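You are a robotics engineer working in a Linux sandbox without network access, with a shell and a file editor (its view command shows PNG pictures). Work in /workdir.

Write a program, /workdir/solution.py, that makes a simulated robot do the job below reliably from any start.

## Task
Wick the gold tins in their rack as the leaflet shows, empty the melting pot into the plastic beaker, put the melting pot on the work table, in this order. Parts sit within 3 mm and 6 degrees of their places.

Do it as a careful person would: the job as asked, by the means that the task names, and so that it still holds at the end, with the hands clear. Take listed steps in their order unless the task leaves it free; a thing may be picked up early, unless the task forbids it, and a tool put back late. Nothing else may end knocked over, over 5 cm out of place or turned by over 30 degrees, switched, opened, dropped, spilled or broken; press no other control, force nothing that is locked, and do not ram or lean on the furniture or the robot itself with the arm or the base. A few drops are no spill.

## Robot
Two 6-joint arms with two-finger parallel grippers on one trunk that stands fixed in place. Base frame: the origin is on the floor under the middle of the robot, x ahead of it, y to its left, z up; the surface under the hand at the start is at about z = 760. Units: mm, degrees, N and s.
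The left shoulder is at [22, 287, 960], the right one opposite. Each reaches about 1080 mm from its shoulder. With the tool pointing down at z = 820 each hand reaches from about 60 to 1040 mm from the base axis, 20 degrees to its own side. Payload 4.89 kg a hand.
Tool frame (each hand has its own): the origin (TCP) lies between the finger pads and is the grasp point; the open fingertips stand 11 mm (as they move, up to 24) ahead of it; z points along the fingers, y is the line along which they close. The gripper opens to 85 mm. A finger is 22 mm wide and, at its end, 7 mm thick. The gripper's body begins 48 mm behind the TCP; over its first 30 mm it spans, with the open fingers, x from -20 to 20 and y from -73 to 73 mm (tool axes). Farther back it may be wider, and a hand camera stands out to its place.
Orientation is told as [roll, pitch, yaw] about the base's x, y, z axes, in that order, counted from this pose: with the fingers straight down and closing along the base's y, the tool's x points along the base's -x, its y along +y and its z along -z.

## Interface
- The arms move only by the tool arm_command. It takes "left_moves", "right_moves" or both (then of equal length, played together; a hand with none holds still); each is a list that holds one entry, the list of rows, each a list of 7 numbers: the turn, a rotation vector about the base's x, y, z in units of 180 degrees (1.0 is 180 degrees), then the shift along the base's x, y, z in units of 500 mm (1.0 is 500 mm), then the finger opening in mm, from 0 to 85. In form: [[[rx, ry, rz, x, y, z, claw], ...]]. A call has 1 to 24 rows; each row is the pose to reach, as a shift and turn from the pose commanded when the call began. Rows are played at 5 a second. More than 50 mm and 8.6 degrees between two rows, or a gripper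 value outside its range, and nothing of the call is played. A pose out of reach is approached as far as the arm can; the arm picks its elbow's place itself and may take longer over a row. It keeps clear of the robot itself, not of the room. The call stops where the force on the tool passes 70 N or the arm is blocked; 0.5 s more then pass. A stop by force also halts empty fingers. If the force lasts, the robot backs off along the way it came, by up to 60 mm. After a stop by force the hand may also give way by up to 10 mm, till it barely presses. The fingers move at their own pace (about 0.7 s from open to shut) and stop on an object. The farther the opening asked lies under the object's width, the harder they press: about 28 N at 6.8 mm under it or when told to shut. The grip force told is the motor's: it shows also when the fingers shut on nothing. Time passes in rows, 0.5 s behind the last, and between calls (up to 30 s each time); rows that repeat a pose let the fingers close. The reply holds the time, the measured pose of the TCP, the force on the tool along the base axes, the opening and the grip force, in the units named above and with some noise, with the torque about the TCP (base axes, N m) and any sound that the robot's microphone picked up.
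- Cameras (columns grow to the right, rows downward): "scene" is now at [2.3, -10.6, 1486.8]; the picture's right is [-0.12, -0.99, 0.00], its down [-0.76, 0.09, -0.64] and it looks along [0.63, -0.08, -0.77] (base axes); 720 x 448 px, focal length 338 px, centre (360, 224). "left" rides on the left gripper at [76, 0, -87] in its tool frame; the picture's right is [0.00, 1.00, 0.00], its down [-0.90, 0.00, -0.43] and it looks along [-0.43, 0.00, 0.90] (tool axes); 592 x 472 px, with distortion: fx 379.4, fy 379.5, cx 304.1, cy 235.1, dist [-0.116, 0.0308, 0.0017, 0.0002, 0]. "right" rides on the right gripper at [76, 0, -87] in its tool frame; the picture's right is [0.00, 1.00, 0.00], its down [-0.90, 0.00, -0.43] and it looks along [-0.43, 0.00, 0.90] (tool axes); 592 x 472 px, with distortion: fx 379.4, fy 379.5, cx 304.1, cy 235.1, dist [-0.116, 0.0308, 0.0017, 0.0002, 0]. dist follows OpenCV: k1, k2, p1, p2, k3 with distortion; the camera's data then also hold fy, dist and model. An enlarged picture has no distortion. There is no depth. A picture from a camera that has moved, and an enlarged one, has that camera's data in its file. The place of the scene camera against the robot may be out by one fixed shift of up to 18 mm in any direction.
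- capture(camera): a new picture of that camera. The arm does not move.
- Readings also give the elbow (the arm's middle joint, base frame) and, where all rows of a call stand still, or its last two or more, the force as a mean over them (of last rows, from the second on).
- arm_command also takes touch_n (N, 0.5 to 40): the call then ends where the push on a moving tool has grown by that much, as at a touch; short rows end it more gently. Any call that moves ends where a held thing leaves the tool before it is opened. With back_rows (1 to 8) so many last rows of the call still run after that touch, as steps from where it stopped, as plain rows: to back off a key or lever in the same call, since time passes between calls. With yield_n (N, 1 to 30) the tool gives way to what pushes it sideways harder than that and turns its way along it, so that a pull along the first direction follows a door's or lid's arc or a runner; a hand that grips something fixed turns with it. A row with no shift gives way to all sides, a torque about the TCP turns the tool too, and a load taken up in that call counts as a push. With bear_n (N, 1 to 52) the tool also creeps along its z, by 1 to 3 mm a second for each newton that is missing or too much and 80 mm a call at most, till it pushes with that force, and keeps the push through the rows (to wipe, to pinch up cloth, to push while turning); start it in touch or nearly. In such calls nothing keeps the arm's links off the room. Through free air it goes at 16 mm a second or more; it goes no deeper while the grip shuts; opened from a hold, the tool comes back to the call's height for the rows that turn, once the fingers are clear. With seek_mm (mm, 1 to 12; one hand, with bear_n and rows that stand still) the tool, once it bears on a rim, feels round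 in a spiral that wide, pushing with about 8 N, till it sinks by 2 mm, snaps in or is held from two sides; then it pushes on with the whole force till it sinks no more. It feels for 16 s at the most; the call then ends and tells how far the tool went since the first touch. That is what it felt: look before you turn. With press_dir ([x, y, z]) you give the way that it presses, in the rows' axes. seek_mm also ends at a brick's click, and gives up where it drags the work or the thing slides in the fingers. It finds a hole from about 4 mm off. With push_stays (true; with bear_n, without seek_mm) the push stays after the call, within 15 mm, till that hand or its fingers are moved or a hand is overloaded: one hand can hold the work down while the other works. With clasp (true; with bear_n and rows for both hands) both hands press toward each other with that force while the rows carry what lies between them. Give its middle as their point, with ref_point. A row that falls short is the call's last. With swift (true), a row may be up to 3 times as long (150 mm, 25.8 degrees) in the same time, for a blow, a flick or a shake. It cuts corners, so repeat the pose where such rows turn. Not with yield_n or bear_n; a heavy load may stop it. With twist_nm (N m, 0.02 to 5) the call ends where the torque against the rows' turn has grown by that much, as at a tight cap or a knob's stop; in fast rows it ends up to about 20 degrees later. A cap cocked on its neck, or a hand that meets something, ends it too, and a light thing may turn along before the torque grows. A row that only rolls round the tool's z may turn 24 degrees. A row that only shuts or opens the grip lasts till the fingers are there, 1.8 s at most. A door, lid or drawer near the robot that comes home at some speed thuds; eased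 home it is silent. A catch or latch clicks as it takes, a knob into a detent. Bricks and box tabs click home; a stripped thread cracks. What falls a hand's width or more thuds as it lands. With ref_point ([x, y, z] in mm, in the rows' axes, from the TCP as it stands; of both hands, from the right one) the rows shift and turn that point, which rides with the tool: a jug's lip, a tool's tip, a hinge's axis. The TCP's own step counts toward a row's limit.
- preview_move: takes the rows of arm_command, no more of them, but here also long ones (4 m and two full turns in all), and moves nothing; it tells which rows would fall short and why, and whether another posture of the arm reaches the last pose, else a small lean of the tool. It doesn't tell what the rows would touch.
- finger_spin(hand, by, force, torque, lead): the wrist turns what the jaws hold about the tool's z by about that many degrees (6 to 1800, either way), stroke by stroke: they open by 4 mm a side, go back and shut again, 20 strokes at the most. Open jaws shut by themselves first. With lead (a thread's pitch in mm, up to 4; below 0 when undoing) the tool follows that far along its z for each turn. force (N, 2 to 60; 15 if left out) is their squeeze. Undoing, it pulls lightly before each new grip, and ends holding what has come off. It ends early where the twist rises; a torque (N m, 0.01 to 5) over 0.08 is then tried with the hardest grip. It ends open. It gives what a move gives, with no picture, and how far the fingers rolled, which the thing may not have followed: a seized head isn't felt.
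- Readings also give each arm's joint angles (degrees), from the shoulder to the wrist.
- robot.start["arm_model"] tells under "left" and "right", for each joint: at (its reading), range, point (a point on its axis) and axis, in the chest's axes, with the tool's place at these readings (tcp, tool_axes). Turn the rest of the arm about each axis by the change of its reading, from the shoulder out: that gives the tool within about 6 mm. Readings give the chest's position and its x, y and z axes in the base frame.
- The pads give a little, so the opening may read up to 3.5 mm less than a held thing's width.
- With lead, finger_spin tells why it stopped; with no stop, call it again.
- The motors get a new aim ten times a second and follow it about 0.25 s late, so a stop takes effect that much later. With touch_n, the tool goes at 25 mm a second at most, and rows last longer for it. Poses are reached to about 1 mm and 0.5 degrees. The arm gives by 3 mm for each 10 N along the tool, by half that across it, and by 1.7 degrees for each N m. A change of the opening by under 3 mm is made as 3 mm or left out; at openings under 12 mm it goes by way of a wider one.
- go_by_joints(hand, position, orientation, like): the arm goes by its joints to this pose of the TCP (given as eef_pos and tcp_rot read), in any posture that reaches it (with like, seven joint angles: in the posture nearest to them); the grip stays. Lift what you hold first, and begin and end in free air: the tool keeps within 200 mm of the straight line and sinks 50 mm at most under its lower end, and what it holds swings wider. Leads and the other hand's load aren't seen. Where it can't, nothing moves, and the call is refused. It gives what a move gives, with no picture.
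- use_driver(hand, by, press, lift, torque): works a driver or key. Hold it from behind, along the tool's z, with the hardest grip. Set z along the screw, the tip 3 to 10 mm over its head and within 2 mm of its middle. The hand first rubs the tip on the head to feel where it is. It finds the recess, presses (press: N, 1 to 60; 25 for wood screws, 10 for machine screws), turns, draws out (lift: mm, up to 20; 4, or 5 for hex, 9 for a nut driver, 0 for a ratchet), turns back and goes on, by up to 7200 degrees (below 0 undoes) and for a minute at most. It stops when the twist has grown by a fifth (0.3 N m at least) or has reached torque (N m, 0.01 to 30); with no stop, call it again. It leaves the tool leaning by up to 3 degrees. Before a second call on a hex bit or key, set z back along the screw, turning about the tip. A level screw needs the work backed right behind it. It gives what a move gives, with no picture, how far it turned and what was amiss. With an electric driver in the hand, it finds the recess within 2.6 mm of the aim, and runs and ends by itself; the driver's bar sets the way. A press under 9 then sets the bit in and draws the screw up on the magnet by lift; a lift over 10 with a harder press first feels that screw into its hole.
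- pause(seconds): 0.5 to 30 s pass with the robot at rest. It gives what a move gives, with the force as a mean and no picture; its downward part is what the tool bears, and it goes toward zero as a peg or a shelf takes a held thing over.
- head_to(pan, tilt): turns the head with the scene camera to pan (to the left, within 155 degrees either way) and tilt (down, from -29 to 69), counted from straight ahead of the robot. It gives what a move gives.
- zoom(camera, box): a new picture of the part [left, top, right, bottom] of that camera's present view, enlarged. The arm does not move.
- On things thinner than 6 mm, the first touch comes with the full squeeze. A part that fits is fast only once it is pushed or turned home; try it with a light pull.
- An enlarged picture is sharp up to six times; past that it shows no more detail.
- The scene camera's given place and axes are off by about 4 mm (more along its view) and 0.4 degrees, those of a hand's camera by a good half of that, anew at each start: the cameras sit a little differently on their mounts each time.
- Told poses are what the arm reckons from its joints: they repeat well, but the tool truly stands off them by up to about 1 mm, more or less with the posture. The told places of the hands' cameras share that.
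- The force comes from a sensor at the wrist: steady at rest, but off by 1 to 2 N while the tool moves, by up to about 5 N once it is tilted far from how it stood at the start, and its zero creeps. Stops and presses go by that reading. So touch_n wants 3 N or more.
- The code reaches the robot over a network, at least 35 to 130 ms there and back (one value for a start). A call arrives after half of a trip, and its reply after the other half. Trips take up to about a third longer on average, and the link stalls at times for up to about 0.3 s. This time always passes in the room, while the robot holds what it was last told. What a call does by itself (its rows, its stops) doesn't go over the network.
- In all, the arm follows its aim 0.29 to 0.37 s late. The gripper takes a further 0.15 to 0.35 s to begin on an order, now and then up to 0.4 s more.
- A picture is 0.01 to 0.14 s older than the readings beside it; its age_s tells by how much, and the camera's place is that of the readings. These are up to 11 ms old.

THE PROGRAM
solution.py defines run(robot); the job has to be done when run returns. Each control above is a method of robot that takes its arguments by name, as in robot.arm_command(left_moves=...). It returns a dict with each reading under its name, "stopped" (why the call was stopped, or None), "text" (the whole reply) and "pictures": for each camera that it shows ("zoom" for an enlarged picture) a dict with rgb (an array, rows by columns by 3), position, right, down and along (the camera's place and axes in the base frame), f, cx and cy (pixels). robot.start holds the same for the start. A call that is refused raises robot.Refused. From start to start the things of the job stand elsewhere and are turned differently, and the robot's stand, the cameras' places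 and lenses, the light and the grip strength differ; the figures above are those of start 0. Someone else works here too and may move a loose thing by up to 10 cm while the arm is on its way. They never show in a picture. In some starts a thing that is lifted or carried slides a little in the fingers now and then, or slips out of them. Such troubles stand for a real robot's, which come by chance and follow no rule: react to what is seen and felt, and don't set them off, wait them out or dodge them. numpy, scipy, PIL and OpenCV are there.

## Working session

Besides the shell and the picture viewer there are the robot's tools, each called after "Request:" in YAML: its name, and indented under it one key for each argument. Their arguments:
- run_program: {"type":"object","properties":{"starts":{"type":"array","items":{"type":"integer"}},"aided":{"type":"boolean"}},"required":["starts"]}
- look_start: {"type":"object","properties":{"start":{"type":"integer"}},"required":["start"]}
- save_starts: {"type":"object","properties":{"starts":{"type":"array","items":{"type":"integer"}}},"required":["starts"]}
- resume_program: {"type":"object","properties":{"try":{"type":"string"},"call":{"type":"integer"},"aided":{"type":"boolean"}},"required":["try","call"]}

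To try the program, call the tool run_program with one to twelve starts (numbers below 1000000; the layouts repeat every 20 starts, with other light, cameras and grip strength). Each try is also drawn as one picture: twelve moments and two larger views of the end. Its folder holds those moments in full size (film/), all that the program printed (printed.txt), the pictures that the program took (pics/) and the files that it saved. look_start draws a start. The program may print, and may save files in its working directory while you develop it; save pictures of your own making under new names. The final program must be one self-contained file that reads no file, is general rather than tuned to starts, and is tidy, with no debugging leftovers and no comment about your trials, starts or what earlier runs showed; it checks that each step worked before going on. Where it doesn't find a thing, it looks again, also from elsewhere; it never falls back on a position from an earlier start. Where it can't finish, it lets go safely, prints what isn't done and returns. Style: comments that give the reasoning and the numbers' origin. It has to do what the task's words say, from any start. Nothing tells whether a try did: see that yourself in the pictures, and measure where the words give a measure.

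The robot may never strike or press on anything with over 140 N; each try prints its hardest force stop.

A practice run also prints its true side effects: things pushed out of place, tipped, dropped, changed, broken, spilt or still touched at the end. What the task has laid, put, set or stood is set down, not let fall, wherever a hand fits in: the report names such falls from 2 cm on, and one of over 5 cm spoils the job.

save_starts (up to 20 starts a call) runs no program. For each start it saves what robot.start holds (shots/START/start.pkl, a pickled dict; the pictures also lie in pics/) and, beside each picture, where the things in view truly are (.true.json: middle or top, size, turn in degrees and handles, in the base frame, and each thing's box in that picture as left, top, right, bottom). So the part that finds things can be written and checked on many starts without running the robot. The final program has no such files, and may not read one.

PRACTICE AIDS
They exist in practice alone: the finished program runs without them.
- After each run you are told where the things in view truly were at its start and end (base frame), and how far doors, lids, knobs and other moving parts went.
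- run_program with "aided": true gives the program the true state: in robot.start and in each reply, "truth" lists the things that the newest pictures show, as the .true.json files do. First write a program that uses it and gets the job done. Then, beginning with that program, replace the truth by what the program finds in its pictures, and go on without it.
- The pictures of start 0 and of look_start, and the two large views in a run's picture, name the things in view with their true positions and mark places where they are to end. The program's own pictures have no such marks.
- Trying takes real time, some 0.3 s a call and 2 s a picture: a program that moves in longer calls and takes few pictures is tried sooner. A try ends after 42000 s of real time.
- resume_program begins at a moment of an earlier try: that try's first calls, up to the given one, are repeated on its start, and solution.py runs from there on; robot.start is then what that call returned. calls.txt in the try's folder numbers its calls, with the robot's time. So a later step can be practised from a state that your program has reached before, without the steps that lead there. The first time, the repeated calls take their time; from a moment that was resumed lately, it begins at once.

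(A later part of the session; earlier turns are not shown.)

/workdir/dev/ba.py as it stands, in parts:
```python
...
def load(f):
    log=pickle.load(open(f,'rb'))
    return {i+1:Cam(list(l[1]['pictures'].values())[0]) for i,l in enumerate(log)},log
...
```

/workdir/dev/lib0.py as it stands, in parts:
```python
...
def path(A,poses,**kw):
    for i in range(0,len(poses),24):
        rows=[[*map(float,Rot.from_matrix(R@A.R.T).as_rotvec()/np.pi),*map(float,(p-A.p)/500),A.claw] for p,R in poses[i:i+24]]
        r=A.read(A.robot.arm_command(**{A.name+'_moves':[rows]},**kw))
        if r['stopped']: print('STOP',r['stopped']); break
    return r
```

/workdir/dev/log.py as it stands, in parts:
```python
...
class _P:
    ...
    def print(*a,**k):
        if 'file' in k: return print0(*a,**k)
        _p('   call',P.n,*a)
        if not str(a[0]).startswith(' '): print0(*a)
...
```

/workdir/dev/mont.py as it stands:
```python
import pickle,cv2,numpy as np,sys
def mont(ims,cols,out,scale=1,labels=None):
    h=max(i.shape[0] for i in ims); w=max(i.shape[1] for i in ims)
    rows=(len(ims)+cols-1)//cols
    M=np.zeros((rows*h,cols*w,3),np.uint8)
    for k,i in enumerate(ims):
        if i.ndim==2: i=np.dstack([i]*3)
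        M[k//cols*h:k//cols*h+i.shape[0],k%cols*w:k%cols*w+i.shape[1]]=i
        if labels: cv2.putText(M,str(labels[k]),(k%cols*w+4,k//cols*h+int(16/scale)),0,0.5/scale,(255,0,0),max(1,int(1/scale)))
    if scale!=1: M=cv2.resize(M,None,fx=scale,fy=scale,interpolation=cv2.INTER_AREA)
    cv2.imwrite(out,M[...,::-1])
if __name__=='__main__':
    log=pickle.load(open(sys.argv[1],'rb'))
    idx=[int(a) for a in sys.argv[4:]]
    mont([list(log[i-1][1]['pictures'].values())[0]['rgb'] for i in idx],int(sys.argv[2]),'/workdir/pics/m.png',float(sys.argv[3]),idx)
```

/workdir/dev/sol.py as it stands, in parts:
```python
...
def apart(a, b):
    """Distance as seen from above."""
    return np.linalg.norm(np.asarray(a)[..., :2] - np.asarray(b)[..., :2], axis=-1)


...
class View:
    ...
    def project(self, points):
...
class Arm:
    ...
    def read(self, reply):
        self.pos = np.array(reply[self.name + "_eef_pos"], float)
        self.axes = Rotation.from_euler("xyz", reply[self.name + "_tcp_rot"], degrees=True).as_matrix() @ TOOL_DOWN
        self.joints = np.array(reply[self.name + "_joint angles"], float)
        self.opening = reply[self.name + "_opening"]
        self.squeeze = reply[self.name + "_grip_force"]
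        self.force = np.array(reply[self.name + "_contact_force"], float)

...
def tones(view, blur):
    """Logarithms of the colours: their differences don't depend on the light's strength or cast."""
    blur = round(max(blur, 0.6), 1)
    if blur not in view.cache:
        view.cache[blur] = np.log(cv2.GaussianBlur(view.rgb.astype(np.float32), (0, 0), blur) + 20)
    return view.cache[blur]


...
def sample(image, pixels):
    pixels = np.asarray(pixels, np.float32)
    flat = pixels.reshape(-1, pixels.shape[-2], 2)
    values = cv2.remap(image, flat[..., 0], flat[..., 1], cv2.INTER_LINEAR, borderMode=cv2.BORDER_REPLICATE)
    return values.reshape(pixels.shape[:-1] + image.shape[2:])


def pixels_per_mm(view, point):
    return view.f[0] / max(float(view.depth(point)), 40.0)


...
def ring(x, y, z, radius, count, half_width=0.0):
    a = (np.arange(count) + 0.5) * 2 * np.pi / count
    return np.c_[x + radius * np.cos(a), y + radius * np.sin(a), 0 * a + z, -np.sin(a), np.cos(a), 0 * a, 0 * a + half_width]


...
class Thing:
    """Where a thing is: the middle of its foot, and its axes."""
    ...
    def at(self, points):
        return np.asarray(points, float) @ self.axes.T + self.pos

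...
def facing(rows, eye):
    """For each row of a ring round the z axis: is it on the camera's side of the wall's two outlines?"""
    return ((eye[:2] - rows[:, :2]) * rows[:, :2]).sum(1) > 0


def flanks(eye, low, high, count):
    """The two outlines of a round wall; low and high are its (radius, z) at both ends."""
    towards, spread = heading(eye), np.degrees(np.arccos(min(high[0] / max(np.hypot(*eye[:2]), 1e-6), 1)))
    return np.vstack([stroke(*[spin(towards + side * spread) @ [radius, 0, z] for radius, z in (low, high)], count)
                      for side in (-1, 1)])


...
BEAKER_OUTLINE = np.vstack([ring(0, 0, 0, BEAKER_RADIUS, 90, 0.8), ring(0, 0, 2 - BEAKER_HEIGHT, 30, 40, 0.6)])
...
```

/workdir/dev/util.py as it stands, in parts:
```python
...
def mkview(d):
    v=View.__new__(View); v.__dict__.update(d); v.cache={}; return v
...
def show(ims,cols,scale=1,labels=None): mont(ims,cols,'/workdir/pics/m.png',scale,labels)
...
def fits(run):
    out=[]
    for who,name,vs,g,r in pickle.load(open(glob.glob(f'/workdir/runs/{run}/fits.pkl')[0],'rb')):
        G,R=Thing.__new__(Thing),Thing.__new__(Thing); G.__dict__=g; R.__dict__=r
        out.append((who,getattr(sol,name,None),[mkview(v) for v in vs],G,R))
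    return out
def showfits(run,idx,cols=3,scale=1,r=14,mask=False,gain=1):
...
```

```bash
cd /workdir && cat src/f_wicking.py
```

```text
# ---------------------------------------------------------------- wicking the tins

HOVER = 70.0  # the hand camera's axis meets the tool's this far ahead of the TCP
LEANS = (-42.0, 60.0)  # beyond these the camera or the gripper's base would meet the table
YAWS = np.arange(-195, 196, 15)


def upright_lean(axis):
    """The tool's lean that sets a part upright whose axis is this in the tool's frame."""
    return np.degrees(np.arctan2(axis[0], -axis[2]))


class Placer:
    """One arm bringing the parts of one kind to their seats."""

    def __init__(self, bench, arm, kind):
        self.bench, self.arm, self.kind = bench, arm, kind
        self.held = None  # the part in the hand, in the tool's frame
        self.blocked = []  # the tool's axes in grasps that met something

    def free_seats(self):
        return [seat for seat in self.kind.seats if seat not in self.bench.placed[self.kind]]

    def fill(self):
        for attempt in range(len(self.kind.seats) + 12):
            if not self.free_seats():
                return
            self.place_one()
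        raise Trouble(f"not all {self.kind.name}s could be put in place")

    def place_one(self):
        bench, kind = self.bench, self.kind
        if not bench.loose[kind]:
            bench.find(self.arm, kind, bench.store[kind])
        # First what lies near the rack or on top of something.
        thing = min(bench.loose[kind], key=lambda thing: apart(thing.pos, bench.rack.pos) - 5 * kind.middle(thing)[2])
        # The far seats first, so that nothing is carried over a placed part; but a part on the rack stays near.
        seats = sorted(self.free_seats(), key=lambda seat: apart(bench.rack.at(seat), thing.pos))
        self.bring(thing, seats[0 if bench.on_rack(thing.pos) else -1])

    def bring(self, thing, seat=None):
        """Takes a part to a seat, or aside if there is none or the part won't go there as it is held.
        Whatever happens to the part, it ends up booked as placed or as loose."""
        bench, arm, kind = self.bench, self.arm, self.kind
        try:
            self.fetch(thing)
            if seat is not None and self.put(seat):
                return self.inspect(seat)
            self.set_aside()
        except Lost as lost:
            print("  lost", lost, arm.pos)
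            self.held = None
        bench.find(arm, kind, arm.pos + HOVER * arm.axes[:, 2])

    # ------------------------------------------------------------ taking a part

    def grasp_pose(self, thing, angles):
        """Where the fingers are askew to the part, it is their tips' corners that have to keep the measures."""
        kind, axes, axis = self.kind, tool_axes(*angles), thing.axes[:, 2]
        corner = 11 * axes[:, 0]
        if thing.tilt < 45:
            tips = thing.at((kind.grip_height + abs(corner @ axis)) * UP)
        else:
            over = unit(UP - axis * axis[2])
            tips = thing.at((kind.side_grip[0] + abs(corner @ axis)) * UP) + (abs(corner @ over) - kind.side_grip[1]) * over
        return tips - fingertip(kind.shut) * axes[:, 2]

    def plan_grasp(self, thing):
        """The yaw and lean that have room and, as far as they can, the fingers in line with the part."""
        arm, kind, axis = self.arm, self.kind, thing.axes[:, 2]
        yaws = YAWS + wrap(heading(axis), 15) * (thing.tilt > 4) if kind.is_round else thing.yaw + np.arange(-360, 361, 180)
        choices = []
        for yaw, lean in itertools.product(yaws, range(-36, 49, 6)):
            axes = tool_axes(yaw, lean)
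            later_lean, sideways = upright_lean(axis @ axes), abs(np.degrees(np.arcsin(axis @ axes[:, 1])))
            if sideways < (22 if thing.tilt < 45 else 10):  # the pads can turn a part that much
                cost = 0.15 * abs(later_lean) + 0.05 * abs(lean) + 0.2 * sideways + 0.01 * abs(yaw - arm.angles[0])
                cost += abs(later_lean - np.clip(later_lean, *LEANS)) + 4 * (abs(later_lean) > kind.most_lean)
                cost += 6 * sum(np.abs(axes - failed).max() < 0.3 for failed in self.blocked)
                choices.append((cost, (yaw, lean, 0)))
        obstacles, best, best_angles = self.bench.obstacles(thing), -np.inf, None
        for cost, angles in sorted(choices):
            if 10 - cost > best:  # 10 mm of room is enough
                pos = self.grasp_pose(thing, angles)
                gap = min(clearance(arm, pos + shift, angles, kind.wide, obstacles)
                          for shift in (0, -HOVER * tool_axes(*angles)[:, 2], HOVER * UP))
                if gap > 0.5 and np.sqrt(10 * min(gap, 10)) - cost > best:
                    best, best_angles = np.sqrt(10 * min(gap, 10)) - cost, angles
        if best_angles is None:
            raise Trouble(f"there is no room to grip a {kind.name}")
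        return best_angles

    def fetch(self, thing):
        bench, arm, kind = self.bench, self.arm, self.kind
        angles = self.plan_grasp(thing)
        arm.claw = kind.wide
        bench.travel(arm, self.grasp_pose(thing, angles) - HOVER * tool_axes(*angles)[:, 2], angles)
        bench.loose[kind].remove(thing)
        # One picture tells the depth less well than the several that found the part.
        seen = fit(kind.outline, thing, [arm.look(kind.corners(thing), 10)], (3, 3, 0, 0, 0, 0 if kind.is_round else 3))
        if seen.support < 0.45:
            raise Lost(f"a {kind.name} has been moved")
        if not kind.is_round:
            angles = (angles[0] + wrap(seen.yaw - thing.yaw, 180), angles[1], 0)
        pos, ahead = self.grasp_pose(seen, angles), tool_axes(*angles)[:, 2]
        touched = arm.move(pos - 30 * ahead, angles, step=10.0, touch_n=8.0) or arm.move(pos, step=4.0, touch_n=4.0)
        if touched and np.linalg.norm(arm.pos - pos) > 2.5:
            self.blocked.append(tool_axes(*angles))
            arm.move(pos - HOVER * ahead, step=10.0)
            raise Lost(f"the fingers met something on their way to a {kind.name}")
        if touched:  # on the table, beside a part that lies flat
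            arm.move(arm.pos + UP)
        arm.grip(kind.shut)
        self.held = seen.seen_from(arm.pos, arm.axes)
        # The pads have centred the part and turned it into their plane.
        self.held.pos[1] = 0
        self.held.axes = Rotation.align_vectors([self.held.axes[:, 2] * [1, 0, 1]], [self.held.axes[:, 2]])[0].as_matrix() @ self.held.axes
        arm.move(pos + HOVER * UP, step=20.0)
        print("  grip", arm.opening, arm.squeeze, np.round(angles), touched)
        self.check_grip()

    def check_grip(self):
        if self.arm.opening < self.kind.shut + 1:
            raise Lost(f"there is no {self.kind.name} between the fingers")

    def measure_held(self):
        """Measures the part in the hand anew, as it may have slid. False if the picture doesn't show it well."""
        arm, kind = self.arm, self.kind
        self.check_grip()
        view = arm.look(kind.corners(self.held.carried_by(arm.pos, arm.axes)), 14).in_hand()
        # A wick shows little but its tab, which tells neither depth nor tilt.
        leeway = {TIN: (3, 1, 3, 1, 5, 0), WICK: (3, 1, 0, 0, 0, 0), BAR: (3, 1, 3, 1, 5, 2)}[kind]
        outline = {TIN: held_tin_outline, WICK: held_tab_outline, BAR: BAR_OUTLINE}[kind]
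        best = fit(outline, self.held, [view], leeway)
        if best.support < 0.7:
            slips = [(0, 0)] if kind is WICK else itertools.product((0, 6), (-15, 0, 15))
            fits = [fit(outline, Thing(self.held.pos + [along, 0, down], turn([0, 1, 0], pitch) @ self.held.axes), [view], leeway)
                    for (down, pitch), along in itertools.product(slips, (-9, -6, -3, 0, 3, 6, 9))]
            best = max([best] + fits, key=lambda thing: thing.support + 0.15 * (thing is best))
        if best.support > 0.45:
            self.held = best
        return best.support > 0.45

    # ------------------------------------------------------------ seating it

    def pose_for(self, target, lift, yaw):
        """The tool's pose, near this yaw, that has the held part this high over a target and upright, as far as
        the tool can lean."""
        axes = spin(yaw - tool_angles(self.held.axes.T, 0)[0]) @ self.held.axes.T
        if not self.kind.is_round:
            axes = spin(wrap(target.yaw - heading(axes @ self.held.axes[:, 0]), 180)) @ axes
        angles = tool_angles(axes, yaw)
        angles[1] = np.clip(angles[1], *LEANS)
        return target.pos + lift * UP - tool_axes(*angles) @ self.held.pos, angles

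    def plan_put(self, target):
        """How good the best yaw for a target is, and that yaw: with room, near the present one, and with a
        leaning hand rather towards the robot, away from the clutter at the table's back."""
        arm, obstacles, plans = self.arm, self.bench.obstacles(), []
        for yaw in YAWS:
            poses = [self.pose_for(target, lift, yaw) for lift in (0, HOVER)]
            gap, angles = min(clearance(arm, *pose, self.kind.wide, obstacles) for pose in poses), poses[0][1]
            plans.append((min(gap, 10) - 0.01 * abs(angles[0] - arm.angles[0]) + 8 * min(tool_axes(*angles)[0, 2], 0), angles[0]))
        return max(plans)

    def carry(self, target, lift, yaw):
        corners = self.kind.corners(self.held)
        self.bench.travel(self.arm, *self.pose_for(target, lift, yaw), (corners.min(0), corners.max(0)))

    def foot(self):
        return self.arm.pos + self.arm.axes @ self.held.pos

    def held_askew(self):
        return abs(upright_lean(self.held.axes[:, 2])) > self.kind.most_lean

    def let_go(self):
        self.arm.grip(self.kind.wide - 6 * (self.kind is not WICK))
        self.held = None
        self.arm.move(self.arm.pos + HOVER * UP, step=20.0)

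    def put(self, seat):
        """Lowers the held part onto a seat and lets go. False if it can't be seated as it is held."""
        bench, arm, kind = self.bench, self.arm, self.kind
        # A tin has 0.8 mm of play in its pocket. Felt out, the middle of that play lies this far from where the
        # camera puts it, in the tool's frame.
        allowance, caught = np.array([-0.4, 0.1, 0]) * (kind is TIN), False
        over_pins = PIN_TOP + 14 - seat[2]
        for attempt in range(6):
            if self.held_askew():
                break
            target = Thing(bench.rack.at(seat), bench.rack.axes)
            yaw = self.plan_put(target)[1]
            self.carry(target, over_pins, yaw)
            if not bench.measure_rack(arm, kind.corners(self.held)):
                self.carry(target, over_pins + 150, yaw)  # for a wider view
                bench.measure_rack(arm, kind.corners(self.held))
                continue
            axis = self.held.axes[:, 2]
            if not self.measure_held():
                break
            if caught:
                # The edge that caught was pushed up, so the tin's top now leans to where there is room. Between
                # the pads it can hardly lean; with no lean to see, the other side in that line is tried.
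                tipped = np.degrees(self.held.axes[:, 2] - axis) * [1, 2, 0]
                print("  tipped", tipped.round(1))
                allowance += 0.55 * unit(tipped) if np.linalg.norm(tipped) > 0.8 else [0, -np.copysign(0.6 + abs(allowance[1]), allowance[1]), 0]
                caught = False
            target = Thing(bench.rack.at(seat) + arm.axes @ allowance * [1, 1, 0], bench.rack.axes)
            if self.held_askew() or apart(self.foot(), target.pos) > 12:
                continue
            high = self.lower(target, yaw)
            if high is None:
                self.let_go()
                return True
            caught = kind is TIN and high > 0
            arm.move(arm.pos + (target.pos[2] + over_pins - self.foot()[2]) * UP, step=10.0)
        return False

    def lower(self, target, yaw):
        """Lowers the part until it touches. None if it then is on its seat, else how high over that it is."""
        arm, kind = self.arm, self.kind
        # From this height over its seat on, the part has to be in line.
        entry = {TIN: RACK_TOP - POCKET_FLOOR, WICK: 6.0, BAR: PIN_TOP - PIN_SHOULDER}[kind]
        # The wick's depth in the hand is the least sure, and only the tin's floor can stop it.
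        doubt = 8.0 if kind is WICK else 3.0
        touched = (arm.move(*self.pose_for(target, entry + 12, yaw), step=5.0, touch_n=4.0)
                   or arm.sink(self.held.pos, target.pos, entry + np.array([9, 6, 4, 2]), 1.0 if kind.is_round else 0.0)
                   or arm.move(arm.aim_pos - (self.foot()[2] - target.pos[2] + doubt + 1) * UP, step=1.5, touch_n=3.0))
        high = self.foot()[2] - target.pos[2]
        print("  put", kind.name, "tool", ((self.foot() - target.pos) * [1, 1, 0] @ arm.axes).round(2)[:2], "high", high.round(1), arm.force, arm.opening, arm.squeeze, arm.angles.round(1), bool(touched))
        if kind is WICK and high < doubt:
            # The touch has told how far along the camera's line of sight the tab is.
            sight = self.held.pos - MOUNT
            self.held.pos -= sight * high / (arm.axes @ sight)[2]
        return None if touched and abs(high) < (1.5 if kind is WICK else doubt) else high

    def set_aside(self):
        """Stands the held part on a free flat place, where it can be taken anew."""
        bench, arm = self.bench, self.arm
        waiting = [kind.middle(thing) for kind in bench.loose for thing in bench.loose[kind]]
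        plans = [(*self.plan_put(home), home) for home in bench.homes[self.kind]
                 if all(apart(home.pos, place) > 42 for place in waiting)]
        if not plans or max(plan[0] for plan in plans) < -5:
            raise Trouble(f"there is no place to set a {self.kind.name} aside")
        _, yaw, home = max(plans, key=lambda plan: plan[0])
        self.carry(home, HOVER, yaw)
        touched = (arm.move(*self.pose_for(home, 15, yaw), step=5.0, touch_n=4.0)
                   or arm.move(*self.pose_for(home, -18, yaw), step=1.5, touch_n=3.0))
        print("  aside", home.pos.round(), arm.angles.round(), (self.foot() - home.pos).round(1), touched)
        self.let_go()

    def give_up(self):
        """Sets the held part aside or, failing that, straight down on whatever is under it."""
        with contextlib.suppress(Trouble):
            return self.set_aside()
        self.arm.move(self.arm.aim_pos - (self.foot()[2] - TABLE + 5) * UP, step=3.0, touch_n=3.0)
        self.let_go()

    # ------------------------------------------------------------ checking

    def look_at_seat(self, seat, yaw, slant, outline, leeway):
        """Fits a part at its seat to one picture, in which the rack is measured too. None if there is no such view."""
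        bench, arm = self.bench, self.arm
        with contextlib.suppress(NoWay):
            bench.travel(arm, *arm.camera_at(bench.rack.at(seat), 220, yaw, slant))
            bench.measure_rack(arm)
            guess = Thing(bench.rack.at(seat), bench.rack.axes)
            return fit(outline, guess, [arm.look(self.kind.corners(guess), 10)], leeway)
        return None

    def inspect(self, seat):
        """Books the part that has just been put down. One picture tells depth poorly, so in doubt a search decides."""
        bench, arm, kind = self.bench, self.arm, self.kind
        outline, leeway = {TIN: (TIN_RIM, (3, 3, 0, 4, 4, 0)), WICK: (wick_outline, (4, 4, 0, 0, 0, 0)),
                           BAR: (BAR_OUTLINE, (3, 3, 3, 0, 3, 2))}[kind]
        seen = self.look_at_seat(seat, arm.angles[0], 23, outline, leeway)
        if seen is None or seen.support < 0.6 or not bench.book(kind, seat, seen):
            print("  doubt", kind.name)
            bench.find(arm, kind, bench.rack.at(seat))
            for thing in bench.loose[kind]:
                if bench.book(kind, seat, thing):
                    bench.loose[kind].remove(thing)
                    break

    def wick_stands(self, seat):
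        """Whether a placed wick still stands in its tin's middle, and through its hole if the bar is on."""
        rack = self.bench.rack
        threaded = any(bar[1] == seat[1] for bar in self.bench.placed[BAR])
        # Across the bar, which then doesn't hide the tab. Pins, tins and glare can spoil a view, but hardly all.
        yaws = sorted((wrap(rack.yaw + side + skew) for side in (-90, 90) for skew in (0, -30, 30)), key=abs)
        for yaw in yaws:
            seen = self.look_at_seat(seat, yaw, 30, threaded_wick_outline if threaded else wick_outline, (3, 3, 0, 0, 0, 0))
            print("  stands", threaded, round(yaw), seen and (round(seen.support, 2), apart(seen.pos, self.bench.rack.at(seat)).round(2)))
            if seen is not None and seen.support > 0.58 and apart(seen.pos, self.bench.rack.at(seat)) < (2.8 if threaded else 2.0):
                return True
        return False


def seat_tins(bench, tins):
    bench.survey_left()
    tins.fill()
    bench.park(bench.left)


def thread_wicks(bench, wicks, bars):
    """Wicks, then bars. A light wick gives way unfelt, so all are looked at before and after each bar; where one
    is amiss, its bar comes off again."""
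    bench.survey_right()
    for attempt in range(10):
        for bar in list(bench.loose[BAR]):
            if bar in bench.loose[BAR] and bench.on_rack(bar.at([[x, 0, 0] for x in BAR_HOLES])):
                bars.bring(bar)
        wicks.fill()
        for seat in WICK.seats:
            if not wicks.wick_stands(seat):
                del bench.placed[WICK][seat]
                bar = bench.placed[BAR].pop((0, seat[1], PIN_SHOULDER), None)
                if bar is not None:
                    bench.loose[BAR].append(bar.carried_by(bench.rack.pos, bench.rack.axes))
        if not wicks.free_seats():
            if not bars.free_seats():
                return bench.park(bench.right)
            bars.place_one()
    raise Trouble("the bars don't sit with a wick through each hole")
```

```bash
cd /workdir/dev && cat > t30.py <<'EOF'
from util import *
import sys,re
for run in sys.argv[1:]:
    F=fits(run); print(run)
    i=0
    while i<len(F):
        who,o,vs,g,t=F[i]
        if o is BEAKER_OUTLINE:
            if who=='<listcomp>':
                grp=F[i:i+7]; b=max(grp,key=lambda f:f[4].support); i+=6
                print('  ',i-6,'guess',g.pos.round(0),'->',b[4].pos.round(1),'tilt %.0f s %.2f'%(b[4].tilt,b[4].support),len(vs))
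            else: print('  ',i,who,t.pos.round(1),'%.2f'%t.support)
        i+=1
EOF
python3 t30.py 027_start114 027_start105 027_start101; ls ../runs/027_start114; cat ../runs/027_start114/printed.txt | head -20
```

```text
027_start114
   26 fit_beaker [592.7 128.2 851.5] 0.63
   27 fit_beaker [592.4 130.8 851.8] 0.40
   28 fit_beaker [591.6 129.  850.9] 0.44
   29 fit_beaker [592.3 128.1 850. ] 0.48
   30 fit_beaker [594.3 127.  849.2] 0.53
   31 fit_beaker [594.6 127.8 851.4] 0.48
   32 fit_beaker [594.4 128.3 851.9] 0.48
   304 fit_beaker [643.3 107.3 848.2] 0.26
   305 fit_beaker [643.7 107.  846.6] 0.31
   306 fit_beaker [642.1 104.3 851.3] 0.29
   307 fit_beaker [642.6 103.8 852.1] 0.23
   308 fit_beaker [642.6 104.4 850.9] 0.27
   309 fit_beaker [645.7 105.4 846.8] 0.29
   310 fit_beaker [643.6 104.3 850.1] 0.24
   311 fit_beaker [886.1  14.6 853.6] 0.49
   312 fit_beaker [886.8  21.1 849.7] 0.44
   313 fit_beaker [886.9  19.8 848.8] 0.41
   314 fit_beaker [884.6   9.2 859.5] 0.42
   315 fit_beaker [887.5  17.7 848.6] 0.38
   316 fit_beaker [888.4  20.  847.9] 0.42
   317 fit_beaker [888.2  20.9 845.9] 0.43
   318 watch_beaker [886.   14.6 853.6] 0.50
   346 beaker_stays [885.9  14.6 853.6] 0.49
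   347 beaker_stays [885.9  14.4 853.6] 0.47
027_start105
   30 fit_beaker [526.7 193.9 850.1] 0.62
   31 fit_beaker [526.2 194.7 852.4] 0.50
   32 fit_beaker [526.1 194.2 848.4] 0.41
   33 fit_beaker [525.7 194.2 848.8] 0.37
   34 fit_beaker [528.3 193.3 848.2] 0.44
   35 fit_beaker [528.8 194.2 850.2] 0.46
   36 fit_beaker [527.3 194.8 852.4] 0.48
   271 fit_beaker [527.4 193.1 851.5] 0.59
   272 fit_beaker [527.2 193.7 853. ] 0.44
   273 fit_beaker [526.2 194.8 849.2] 0.47
   274 fit_beaker [526.4 192.8 848.4] 0.43
   275 fit_beaker [526.6 193.1 851.1] 0.31
   276 fit_beaker [528.1 193.3 851.8] 0.47
   277 fit_beaker [528.1 194.  852.2] 0.38
   278 watch_beaker [527.2 192.8 851.5] 0.51
   283 beaker_stays [526.6 192.2 851.5] 0.52
   284 beaker_stays [526.8 191.9 851.5] 0.60
027_start101
   24 fit_beaker [792.9 249.7 862.1] 0.64
   25 fit_beaker [793.7 252.2 861.3] 0.45
   26 fit_beaker [792.2 250.8 860. ] 0.47
   27 fit_beaker [793. 249. 859.] 0.43
   28 fit_beaker [794.3 248.1 859.6] 0.43
   29 fit_beaker [794.6 249.7 862.8] 0.40
   30 fit_beaker [794.5 250.5 861.9] 0.48
   286 fit_beaker [792.7 245.2 865.7] 0.72
   287 fit_beaker [794.3 250.9 861.3] 0.41
   288 fit_beaker [792.4 250.6 860.1] 0.38
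   289 fit_beaker [791.1 246.4 861.6] 0.41
   290 fit_beaker [793.  245.8 863. ] 0.38
   291 fit_beaker [793.6 240.9 870.9] 0.49
   292 fit_beaker [794.1 248.1 863.9] 0.44
   293 watch_beaker [792.7 245.2 865.7] 0.74
   298 beaker_stays [792.8 245.  865.7] 0.77
   299 beaker_stays [792.8 245.1 865.7] 0.73
calls.txt
dev.txt
film
film.png
fits.pkl
moves.pkl
pics
printed.txt
solution.py
The tins are wicked, the wax is in the beaker and the melting pot stands on the table.
```

```bash
cd /workdir && ls runs/027_start114/pics | tail -12; cd dev && cat > t31.py <<'EOF'
from util import *
showfits('027_start114',[26,305,311],cols=2,scale=1)
EOF
python3 t31.py; grep -n "beaker" -i ../runs/027_start114/calls.txt | head
```

```text
346_left.json
346_left.png
347_zoom.json
347_zoom.png
350_zoom.json
350_zoom.png
361_left.json
361_left.png
365_left.json
365_left.png
377_left.json
377_left.png
```

View /workdir/pics/m.png

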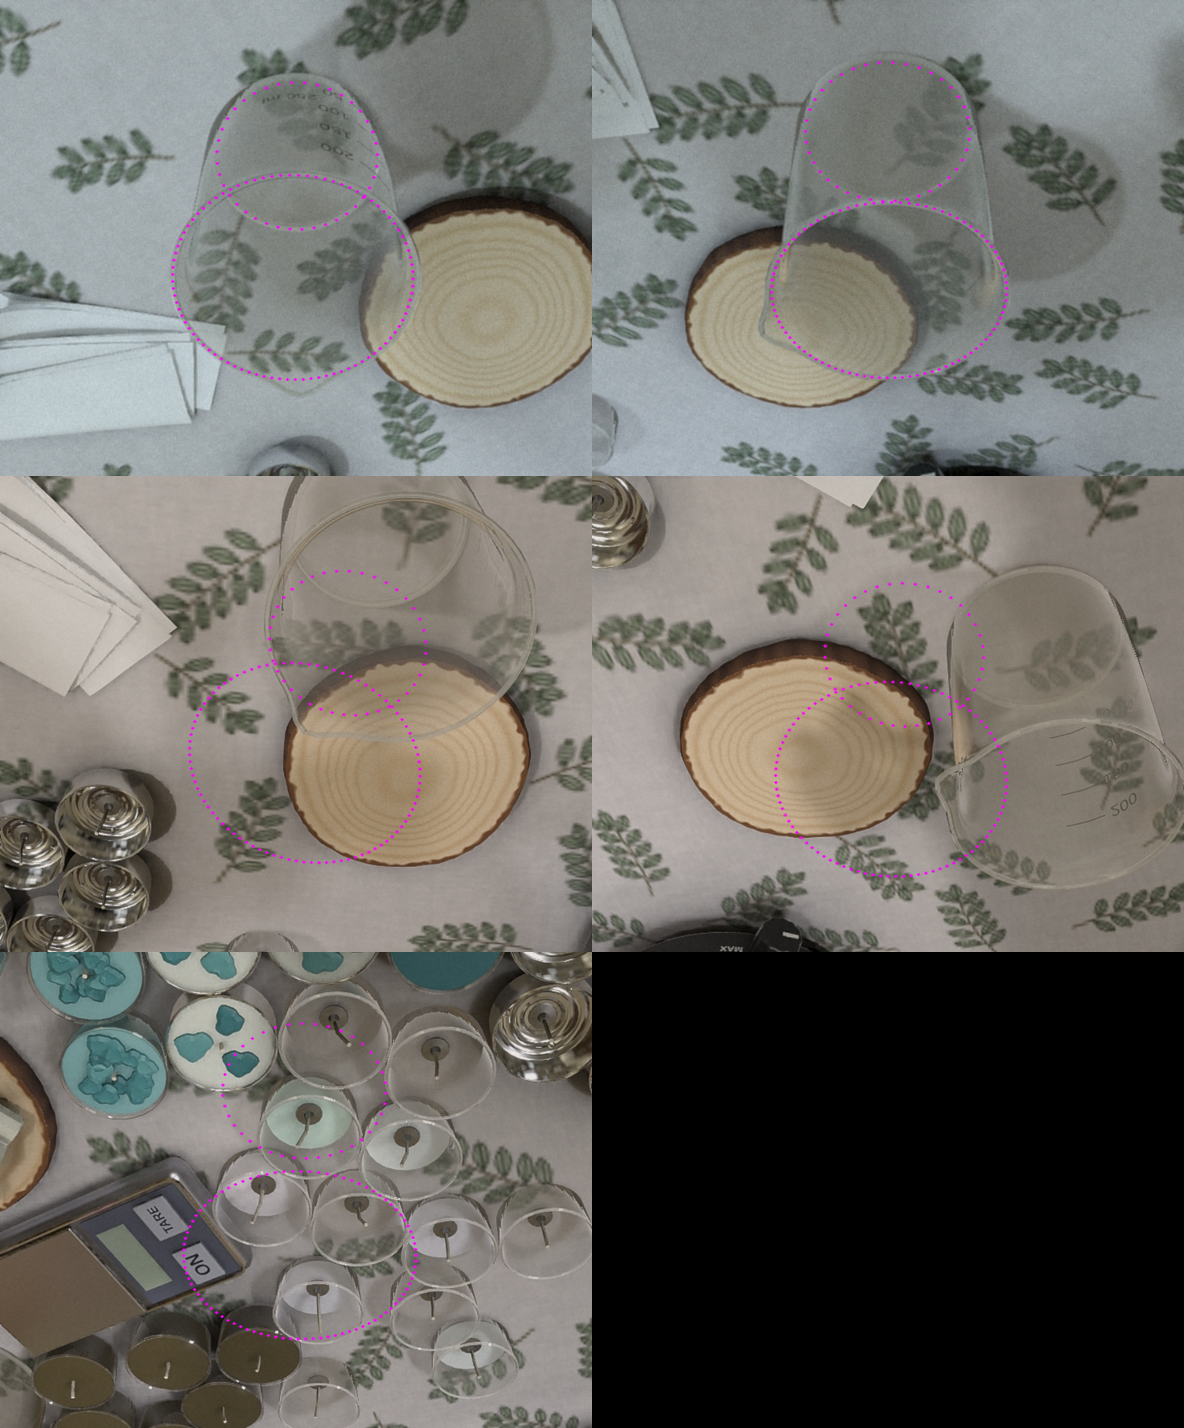

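```bash
cd /workdir; ls runs/*/fits.pkl | wc -l; ls runs/*/fits.pkl | sed 's/runs\///; s/\/fits.pkl//' | tr '\n' ' '; cd dev; cat > t32.py <<'EOF'
from util import *
import json,os
def pics(run,a,b):
    out=[]
    for f in sorted(glob.glob(f'/workdir/runs/{run}/pics/*.png')):
        n=int(os.path.basename(f)[:3])
        if a<=n<=b: out.append((f,cv2.imread(f)[...,::-1].copy()))
    return out
P=pics('027_start114',310,335)
print([os.path.basename(f) for f,_ in P])
show([p for _,p in P][-8:],3,0.66)
EOF
python3 t32.py; cat t27.py | head -40
```

```text
55
013_start0 014_start0 014_start2 016_start0 016_start2 017_start0 017_start2 018_start2 019_start2 020_start2 022_start1 022_start3 022_start4 022_start5 022_start6 022_start7 023_start10 023_start11 023_start12 023_start13 023_start4 023_start7 023_start8 023_start9 024_start14 024_start15 024_start16 024_start17 024_start18 024_start19 025_start40 025_start41 025_start42 025_start43 025_start45 026_start0 026_start13 026_start15 026_start16 026_start19 026_start4 026_start7 026_start9 027_start101 027_start102 027_start103 027_start105 027_start106 027_start108 027_start110 027_start111 027_start112 027_start114 027_start115 027_start117 ['310_zoom.png', '312_right.png', '313_zoom.png', '316_left.png', '319_left.png', '321_left.png', '324_right.png', '326_right.png', '328_zoom.png', '330_zoom.png', '333_zoom.png']
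from util import *
class R: pass
def bench_for(s):
    r=R(); r.start=pickle.load(open(f'/workdir/shots/{s%20}/start.pkl','rb')); return Bench(r)
def setarm(arm,m):
    arm.aim_pos,arm.angles,arm.pos,arm.axes,arm.joints,arm.opening=m[3],m[4],m[5],m[6],m[7],m[9]; arm.aim_axes=tool_axes(*arm.angles); arm.claw=0
if __name__=='__main__':
    b=bench_for(15); M=pickle.load(open('/workdir/runs/026_start15/moves.pkl','rb')); F=fits('026_start15')
    m=[m for m in M if m[1]=='left'][-1]; setarm(b.left,m); print(m[3],m[4],m[7])
    b.beaker=[f[4] for f in F if f[1] is BEAKER_OUTLINE][-1]; b.rack=Thing([440,-12,760],spin(-81))
    p=Pourer(b); p.held=max([f[4] for f in F[-24:]],key=lambda t:t.support)
    pos,ang=p.pose_for([0,0,0],np.array([617,-124,760.4+195]),20); print(pos,ang)
    a=b.left
    for t in np.linspace(0,1,11):
        P,A=a.aim_pos+t*(pos-a.aim_pos),a.angles+t*(ang-a.angles)
        print(round(t,1),P,A,clearance(a,P,A,34,b.obstacles()),a.solve(P,A))
```

View /workdir/pics/m.png

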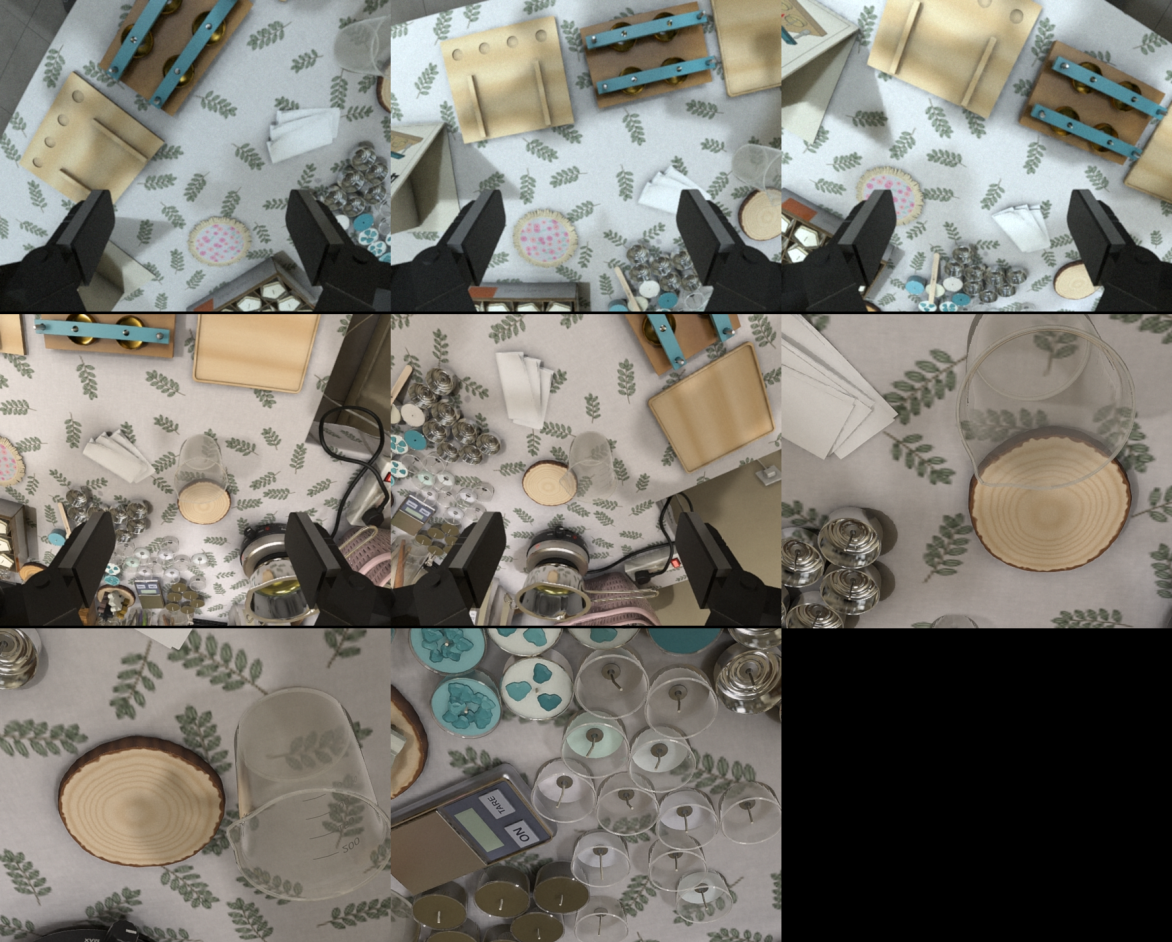

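```bash
cd /workdir/dev && cat > t33.py <<'EOF'
from util import *
import os
A=[];B=[]
for f in sorted(glob.glob('/workdir/runs/02[2-7]*/fits.pkl')):
    run=f.split('/')[-2]; F=fits(run)
    raw=pickle.load(open(f,'rb'))
    back=next((r[2] for r in raw if r[1]=='POT_OUTLINE'),None)
    grp=[];i=0
    while i<len(F):
        if F[i][0]=='fit_beaker' or (F[i][0]=='<listcomp>' and raw[i][1]=='BEAKER_OUTLINE'):
            b=max(range(i,i+7),key=lambda k:F[k][4].support); grp.append((raw[b][2],raw[b][4])); i+=7
        else: i+=1
    if not grp: continue
    true=max(grp,key=lambda g:g[1]['support'])[1]
    print(run,len(back),[(g[1]['pos'].round().tolist(),round(g[1]['support'],2),len(g[0])) for g in grp])
    A.append((run,back,true))
    for g in grp: B.append((run,g[0],g[1],bool(apart(g[1]['pos'],true['pos'])<15)))
pickle.dump((A,B),open('beakers.pkl','wb'))
EOF
python3 t33.py; ls -la beakers.pkl
```

```text
022_start1 4 [([793.0, 249.0, 862.0], 0.65, 2), ([801.0, 203.0, 859.0], 0.29, 1), ([814.0, 201.0, 852.0], 0.37, 1), ([792.0, 243.0, 867.0], 0.72, 1)]
022_start3 4 [([590.0, 139.0, 852.0], 0.63, 2), ([644.0, 104.0, 861.0], 0.29, 2), ([590.0, 138.0, 851.0], 0.63, 2)]
022_start4 4 [([732.0, 151.0, 851.0], 0.61, 2)]
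022_start5 4 [([527.0, 194.0, 851.0], 0.65, 2), ([527.0, 194.0, 851.0], 0.58, 2)]
022_start6 4 [([603.0, 29.0, 854.0], 0.6, 2), ([604.0, 29.0, 855.0], 0.54, 2)]
022_start7 4 [([741.0, 174.0, 863.0], 0.62, 2), ([742.0, 174.0, 861.0], 0.58, 2)]
023_start10 4 [([672.0, 161.0, 862.0], 0.64, 2)]
023_start11 4 [([697.0, 150.0, 851.0], 0.65, 2)]
023_start12 4 [([576.0, 116.0, 855.0], 0.63, 2)]
023_start13 4 [([690.0, 26.0, 851.0], 0.58, 2)]
023_start4 4 [([732.0, 151.0, 851.0], 0.63, 2)]
023_start7 4 [([741.0, 174.0, 863.0], 0.6, 2)]
023_start8 4 [([686.0, 99.0, 862.0], 0.62, 2)]
023_start9 4 [([634.0, 44.0, 850.0], 0.6, 2)]
024_start14 4 [([592.0, 128.0, 852.0], 0.6, 2)]
024_start15 4 [([634.0, 116.0, 862.0], 0.59, 2)]
024_start16 4 [([601.0, 244.0, 851.0], 0.67, 2)]
024_start17 4 [([619.0, 336.0, 851.0], 0.59, 2)]
024_start18 4 [([675.0, 154.0, 852.0], 0.53, 2)]
024_start19 4 [([663.0, 215.0, 851.0], 0.68, 2)]
025_start40 4 [([738.0, 40.0, 863.0], 0.67, 2)]
025_start41 4 [([794.0, 249.0, 863.0], 0.63, 2)]
025_start42 4 [([601.0, 46.0, 851.0], 0.61, 2)]
025_start43 4 [([589.0, 139.0, 851.0], 0.61, 2)]
025_start45 4 [([527.0, 195.0, 851.0], 0.6, 2)]
026_start0 4 [([739.0, 40.0, 862.0], 0.59, 2), ([740.0, 38.0, 861.0], 0.62, 2)]
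026_start13 4 [([690.0, 26.0, 851.0], 0.59, 2), ([690.0, 25.0, 852.0], 0.66, 2)]
026_start15 4 [([634.0, 116.0, 862.0], 0.6, 2), ([636.0, 115.0, 862.0], 0.55, 2)]
026_start16 4 [([601.0, 244.0, 851.0], 0.67, 2), ([602.0, 243.0, 852.0], 0.59, 2)]
026_start19 4 [([663.0, 215.0, 851.0], 0.68, 2), ([664.0, 214.0, 852.0], 0.54, 2)]
026_start4 4 [([732.0, 151.0, 851.0], 0.59, 2), ([732.0, 153.0, 850.0], 0.58, 2)]
026_start7 4 [([741.0, 174.0, 863.0], 0.6, 2), ([742.0, 173.0, 862.0], 0.59, 2)]
026_start9 4 [([634.0, 44.0, 851.0], 0.63, 2), ([634.0, 43.0, 851.0], 0.63, 2)]
027_start101 4 [([793.0, 250.0, 862.0], 0.64, 2), ([793.0, 245.0, 866.0], 0.72, 1)]
027_start102 4 [([601.0, 47.0, 851.0], 0.49, 2), ([601.0, 46.0, 852.0], 0.61, 2)]
027_start103 4 [([590.0, 139.0, 852.0], 0.63, 2), ([643.0, 108.0, 861.0], 0.33, 2), ([589.0, 139.0, 851.0], 0.62, 2)]
027_start105 4 [([527.0, 194.0, 850.0], 0.62, 2), ([527.0, 193.0, 852.0], 0.59, 2)]
027_start106 4 [([604.0, 29.0, 855.0], 0.59, 2), ([604.0, 28.0, 855.0], 0.52, 2)]
027_start108 4 [([685.0, 101.0, 862.0], 0.64, 2), ([686.0, 99.0, 862.0], 0.6, 2)]
027_start110 4 [([672.0, 161.0, 862.0], 0.63, 2), ([673.0, 161.0, 862.0], 0.61, 2)]
027_start111 4 [([697.0, 150.0, 851.0], 0.63, 2), ([751.0, 105.0, 850.0], 0.35, 2), ([698.0, 149.0, 851.0], 0.58, 2)]
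027_start112 4 [([576.0, 116.0, 855.0], 0.56, 2), ([577.0, 115.0, 854.0], 0.55, 2)]
027_start114 4 [([593.0, 128.0, 852.0], 0.63, 2), ([644.0, 107.0, 847.0], 0.31, 2), ([886.0, 15.0, 854.0], 0.49, 1)]
027_start115 4 [([634.0, 115.0, 863.0], 0.6, 2), ([636.0, 115.0, 861.0], 0.6, 2)]
027_start117 4 [([620.0, 337.0, 852.0], 0.58, 2), ([741.0, 231.0, 853.0], 0.34, 1), ([618.0, 330.0, 857.0], 0.75, 1)]
-rw-r--r-- 1 agent agent 275396581 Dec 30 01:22 beakers.pkl
```

```bash
cd /workdir/dev && cat > t34.py <<'EOF'
from util import *
A,B=pickle.load(open('beakers.pkl','rb'))
def th(d):
    t=Thing.__new__(Thing); t.__dict__=dict(d); return t
# mean edge strength profile across flanks and base, as a function of radius
radii=np.arange(26,40,0.25)
prof={}
for run,vs,d,ok in B:
    if not ok or len(vs)<2: continue
    t=th(d)
    for v in map(mkview,vs):
        eye=(v.eye-t.pos)@t.axes; sc=pixels_per_mm(v,t.pos)
        im=tones(v,0.25*sc).mean(-1)
        for name,mk in [('flank top',lambda r:flanks(eye,(r,-25),(r,-8),12)),('flank mid',lambda r:flanks(eye,(r,-55),(r,-35),12)),('flank low',lambda r:flanks(eye,(r,-84),(r,-65),12)),
                        ('base near',lambda r:(lambda q:q[facing(q,eye)])(ring(0,0,-88,r,60))),('base far',lambda r:(lambda q:q[~facing(q,eye)])(ring(0,0,-88,r,60))),
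                        ('rim near',lambda r:(lambda q:q[facing(q,eye)])(ring(0,0,0,r,60))),('rim far',lambda r:(lambda q:q[~facing(q,eye)])(ring(0,0,0,r,60)))]:
            P=np.array([sample(im,v.project(t.at(mk(r)[:,:3]))[None])[0][:20] for r in radii]) if 'flank' in name else None
            if P is None:
                q=mk(33); ang=np.arctan2(q[:,1],q[:,0]); z=q[0,2]
                P=np.array([sample(im,v.project(t.at(np.c_[r*np.cos(ang),r*np.sin(ang),0*ang+z]))[None])[0] for r in radii])
            D=np.diff(P,axis=0)*4
            prof.setdefault(name,[]).append((np.median(D,1),np.median(np.abs(D),1)))
import matplotlib; matplotlib.use('Agg'); import matplotlib.pyplot as plt
fig,ax=plt.subplots(2,4,figsize=(14,7))
for a,(k,p) in zip(ax.ravel(),prof.items()):
    p=np.array(p)
    for q in p[::4]: a.plot(radii[:-1]+.125,q[0],c='0.8')
    a.plot(radii[:-1]+.125,p[:,0].mean(0),'b'); a.plot(radii[:-1]+.125,p[:,1].mean(0),'r'); a.set_title(k); a.grid(); a.set_ylim(-.1,.1)
plt.tight_layout(); plt.savefig('/workdir/pics/m.png',dpi=80)
EOF
python3 t34.py
```

```text
Traceback (most recent call last):
  File "/workdir/dev/t34.py", line 23, in <module>
    import matplotlib; matplotlib.use('Agg'); import matplotlib.pyplot as plt
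    ^^^^^^^^^^^^^^^^^
ModuleNotFoundError: No module named 'matplotlib'
```

View /workdir/pics/m.png

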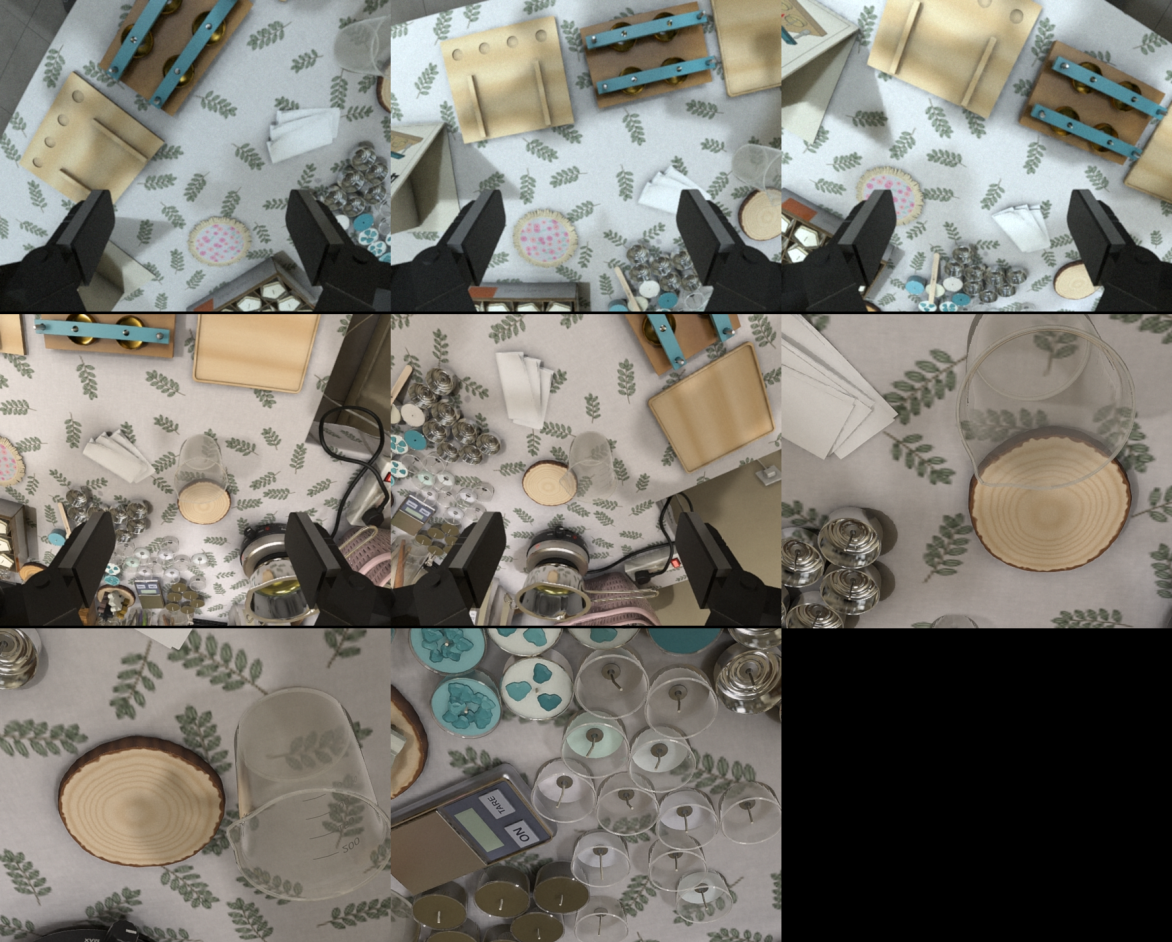

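```bash
cd /workdir/dev && python3 - <<'EOF'
s=open('t34.py').read()
s=s[:s.index('import matplotlib')]+'''
print('r        ',' '.join('%4.1f'%r for r in (radii[:-1]+.125)[8:52:2]))
for k,p in prof.items():
    p=np.array(p)
    print('%-9s'%k,' '.join('%4d'%(1000*x) for x in p[:,0].mean(0)[8:52:2]))
    print('%-9s'%'  abs',' '.join('%4d'%(1000*x) for x in p[:,1].mean(0)[8:52:2]))
'''
open('t34.py','w').write(s)
EOF
python3 t34.py; cat > t35.py <<'EOF'
from util import *
A,B=pickle.load(open('beakers.pkl','rb'))
ims=[]
for run,vs,d,ok in B:
    if ok and run in('027_start102','027_start106','027_start110','027_start112','027_start115','024_start18','027_start117'):
        v=mkview(vs[-1]); im=v.rgb.astype(float); m=im.mean(); ims.append(np.clip((im-m)*1.8+140,0,255).astype(np.uint8))
show(ims[:12],4,0.62)
EOF
python3 t35.py
```

```text
r         28.1 28.6 29.1 29.6 30.1 30.6 31.1 31.6 32.1 32.6 33.1 33.6 34.1 34.6 35.1 35.6 36.1 36.6 37.1 37.6 38.1 38.6
flank top   30   34   31   28   30   18   -6   -9  -22  -13  -17  -26   -4    5    4    0   -1    2    7    5    2    3
  abs       38   43   44   56   60   62   66   70   77   82  108  100   79   64   55   43   41   30   26   22   21   19
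flank mid   22   25   27   31   35   29   19    1  -22  -51 -114  -75    3    8    0    3    4    2    1    4    4    6
  abs       32   34   36   40   46   49   46   46   53   78  140  139   56   25   22   22   22   23   25   22   21   21
flank low   23   25   26   27   26   12   -6  -41 -161 -168  -36   63   54   20    4    4    4    6    7    2    1    6
  abs       32   35   40   40   40   38   47   68  185  210  178  150   98   49   29   27   24   24   24   23   23   24
base near   10   10   10   10   13   30   25   15    5   -1    1   -1    6   20   19   14    9    6    4    4    4    4
  abs       18   18   20   23   31   55   66   51   41   44   88  122   68   40   27   22   19   17   16   16   16   16
base far    13   20   26   22    7  -14  -36  -31  -10    0    2    5    6    5    5    3    2    3    2    3    2    2
  abs       22   27   32   30   30   42   55   46   29   24   23   23   23   21   20   19   18   17   15   15   15   16
rim near     5    6    6    7    8    7    7    6    4    0   -2    8   56   34   -5    0  -16  -31  -20   -8   -6   -1
  abs       17   18   18   18   19   21   22   22   21   23   32   60  106   77   70   70   76   65   51   36   26   21
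rim far      8    7    5    5    7    7    6    6    8    7    7    5    5    5    6    9    3    1   -1   -1    0    0
  abs       18   19   18   19   19   20   19   19   20   20   21   34   48   38   41   62   83   59   32   22   19   18
```

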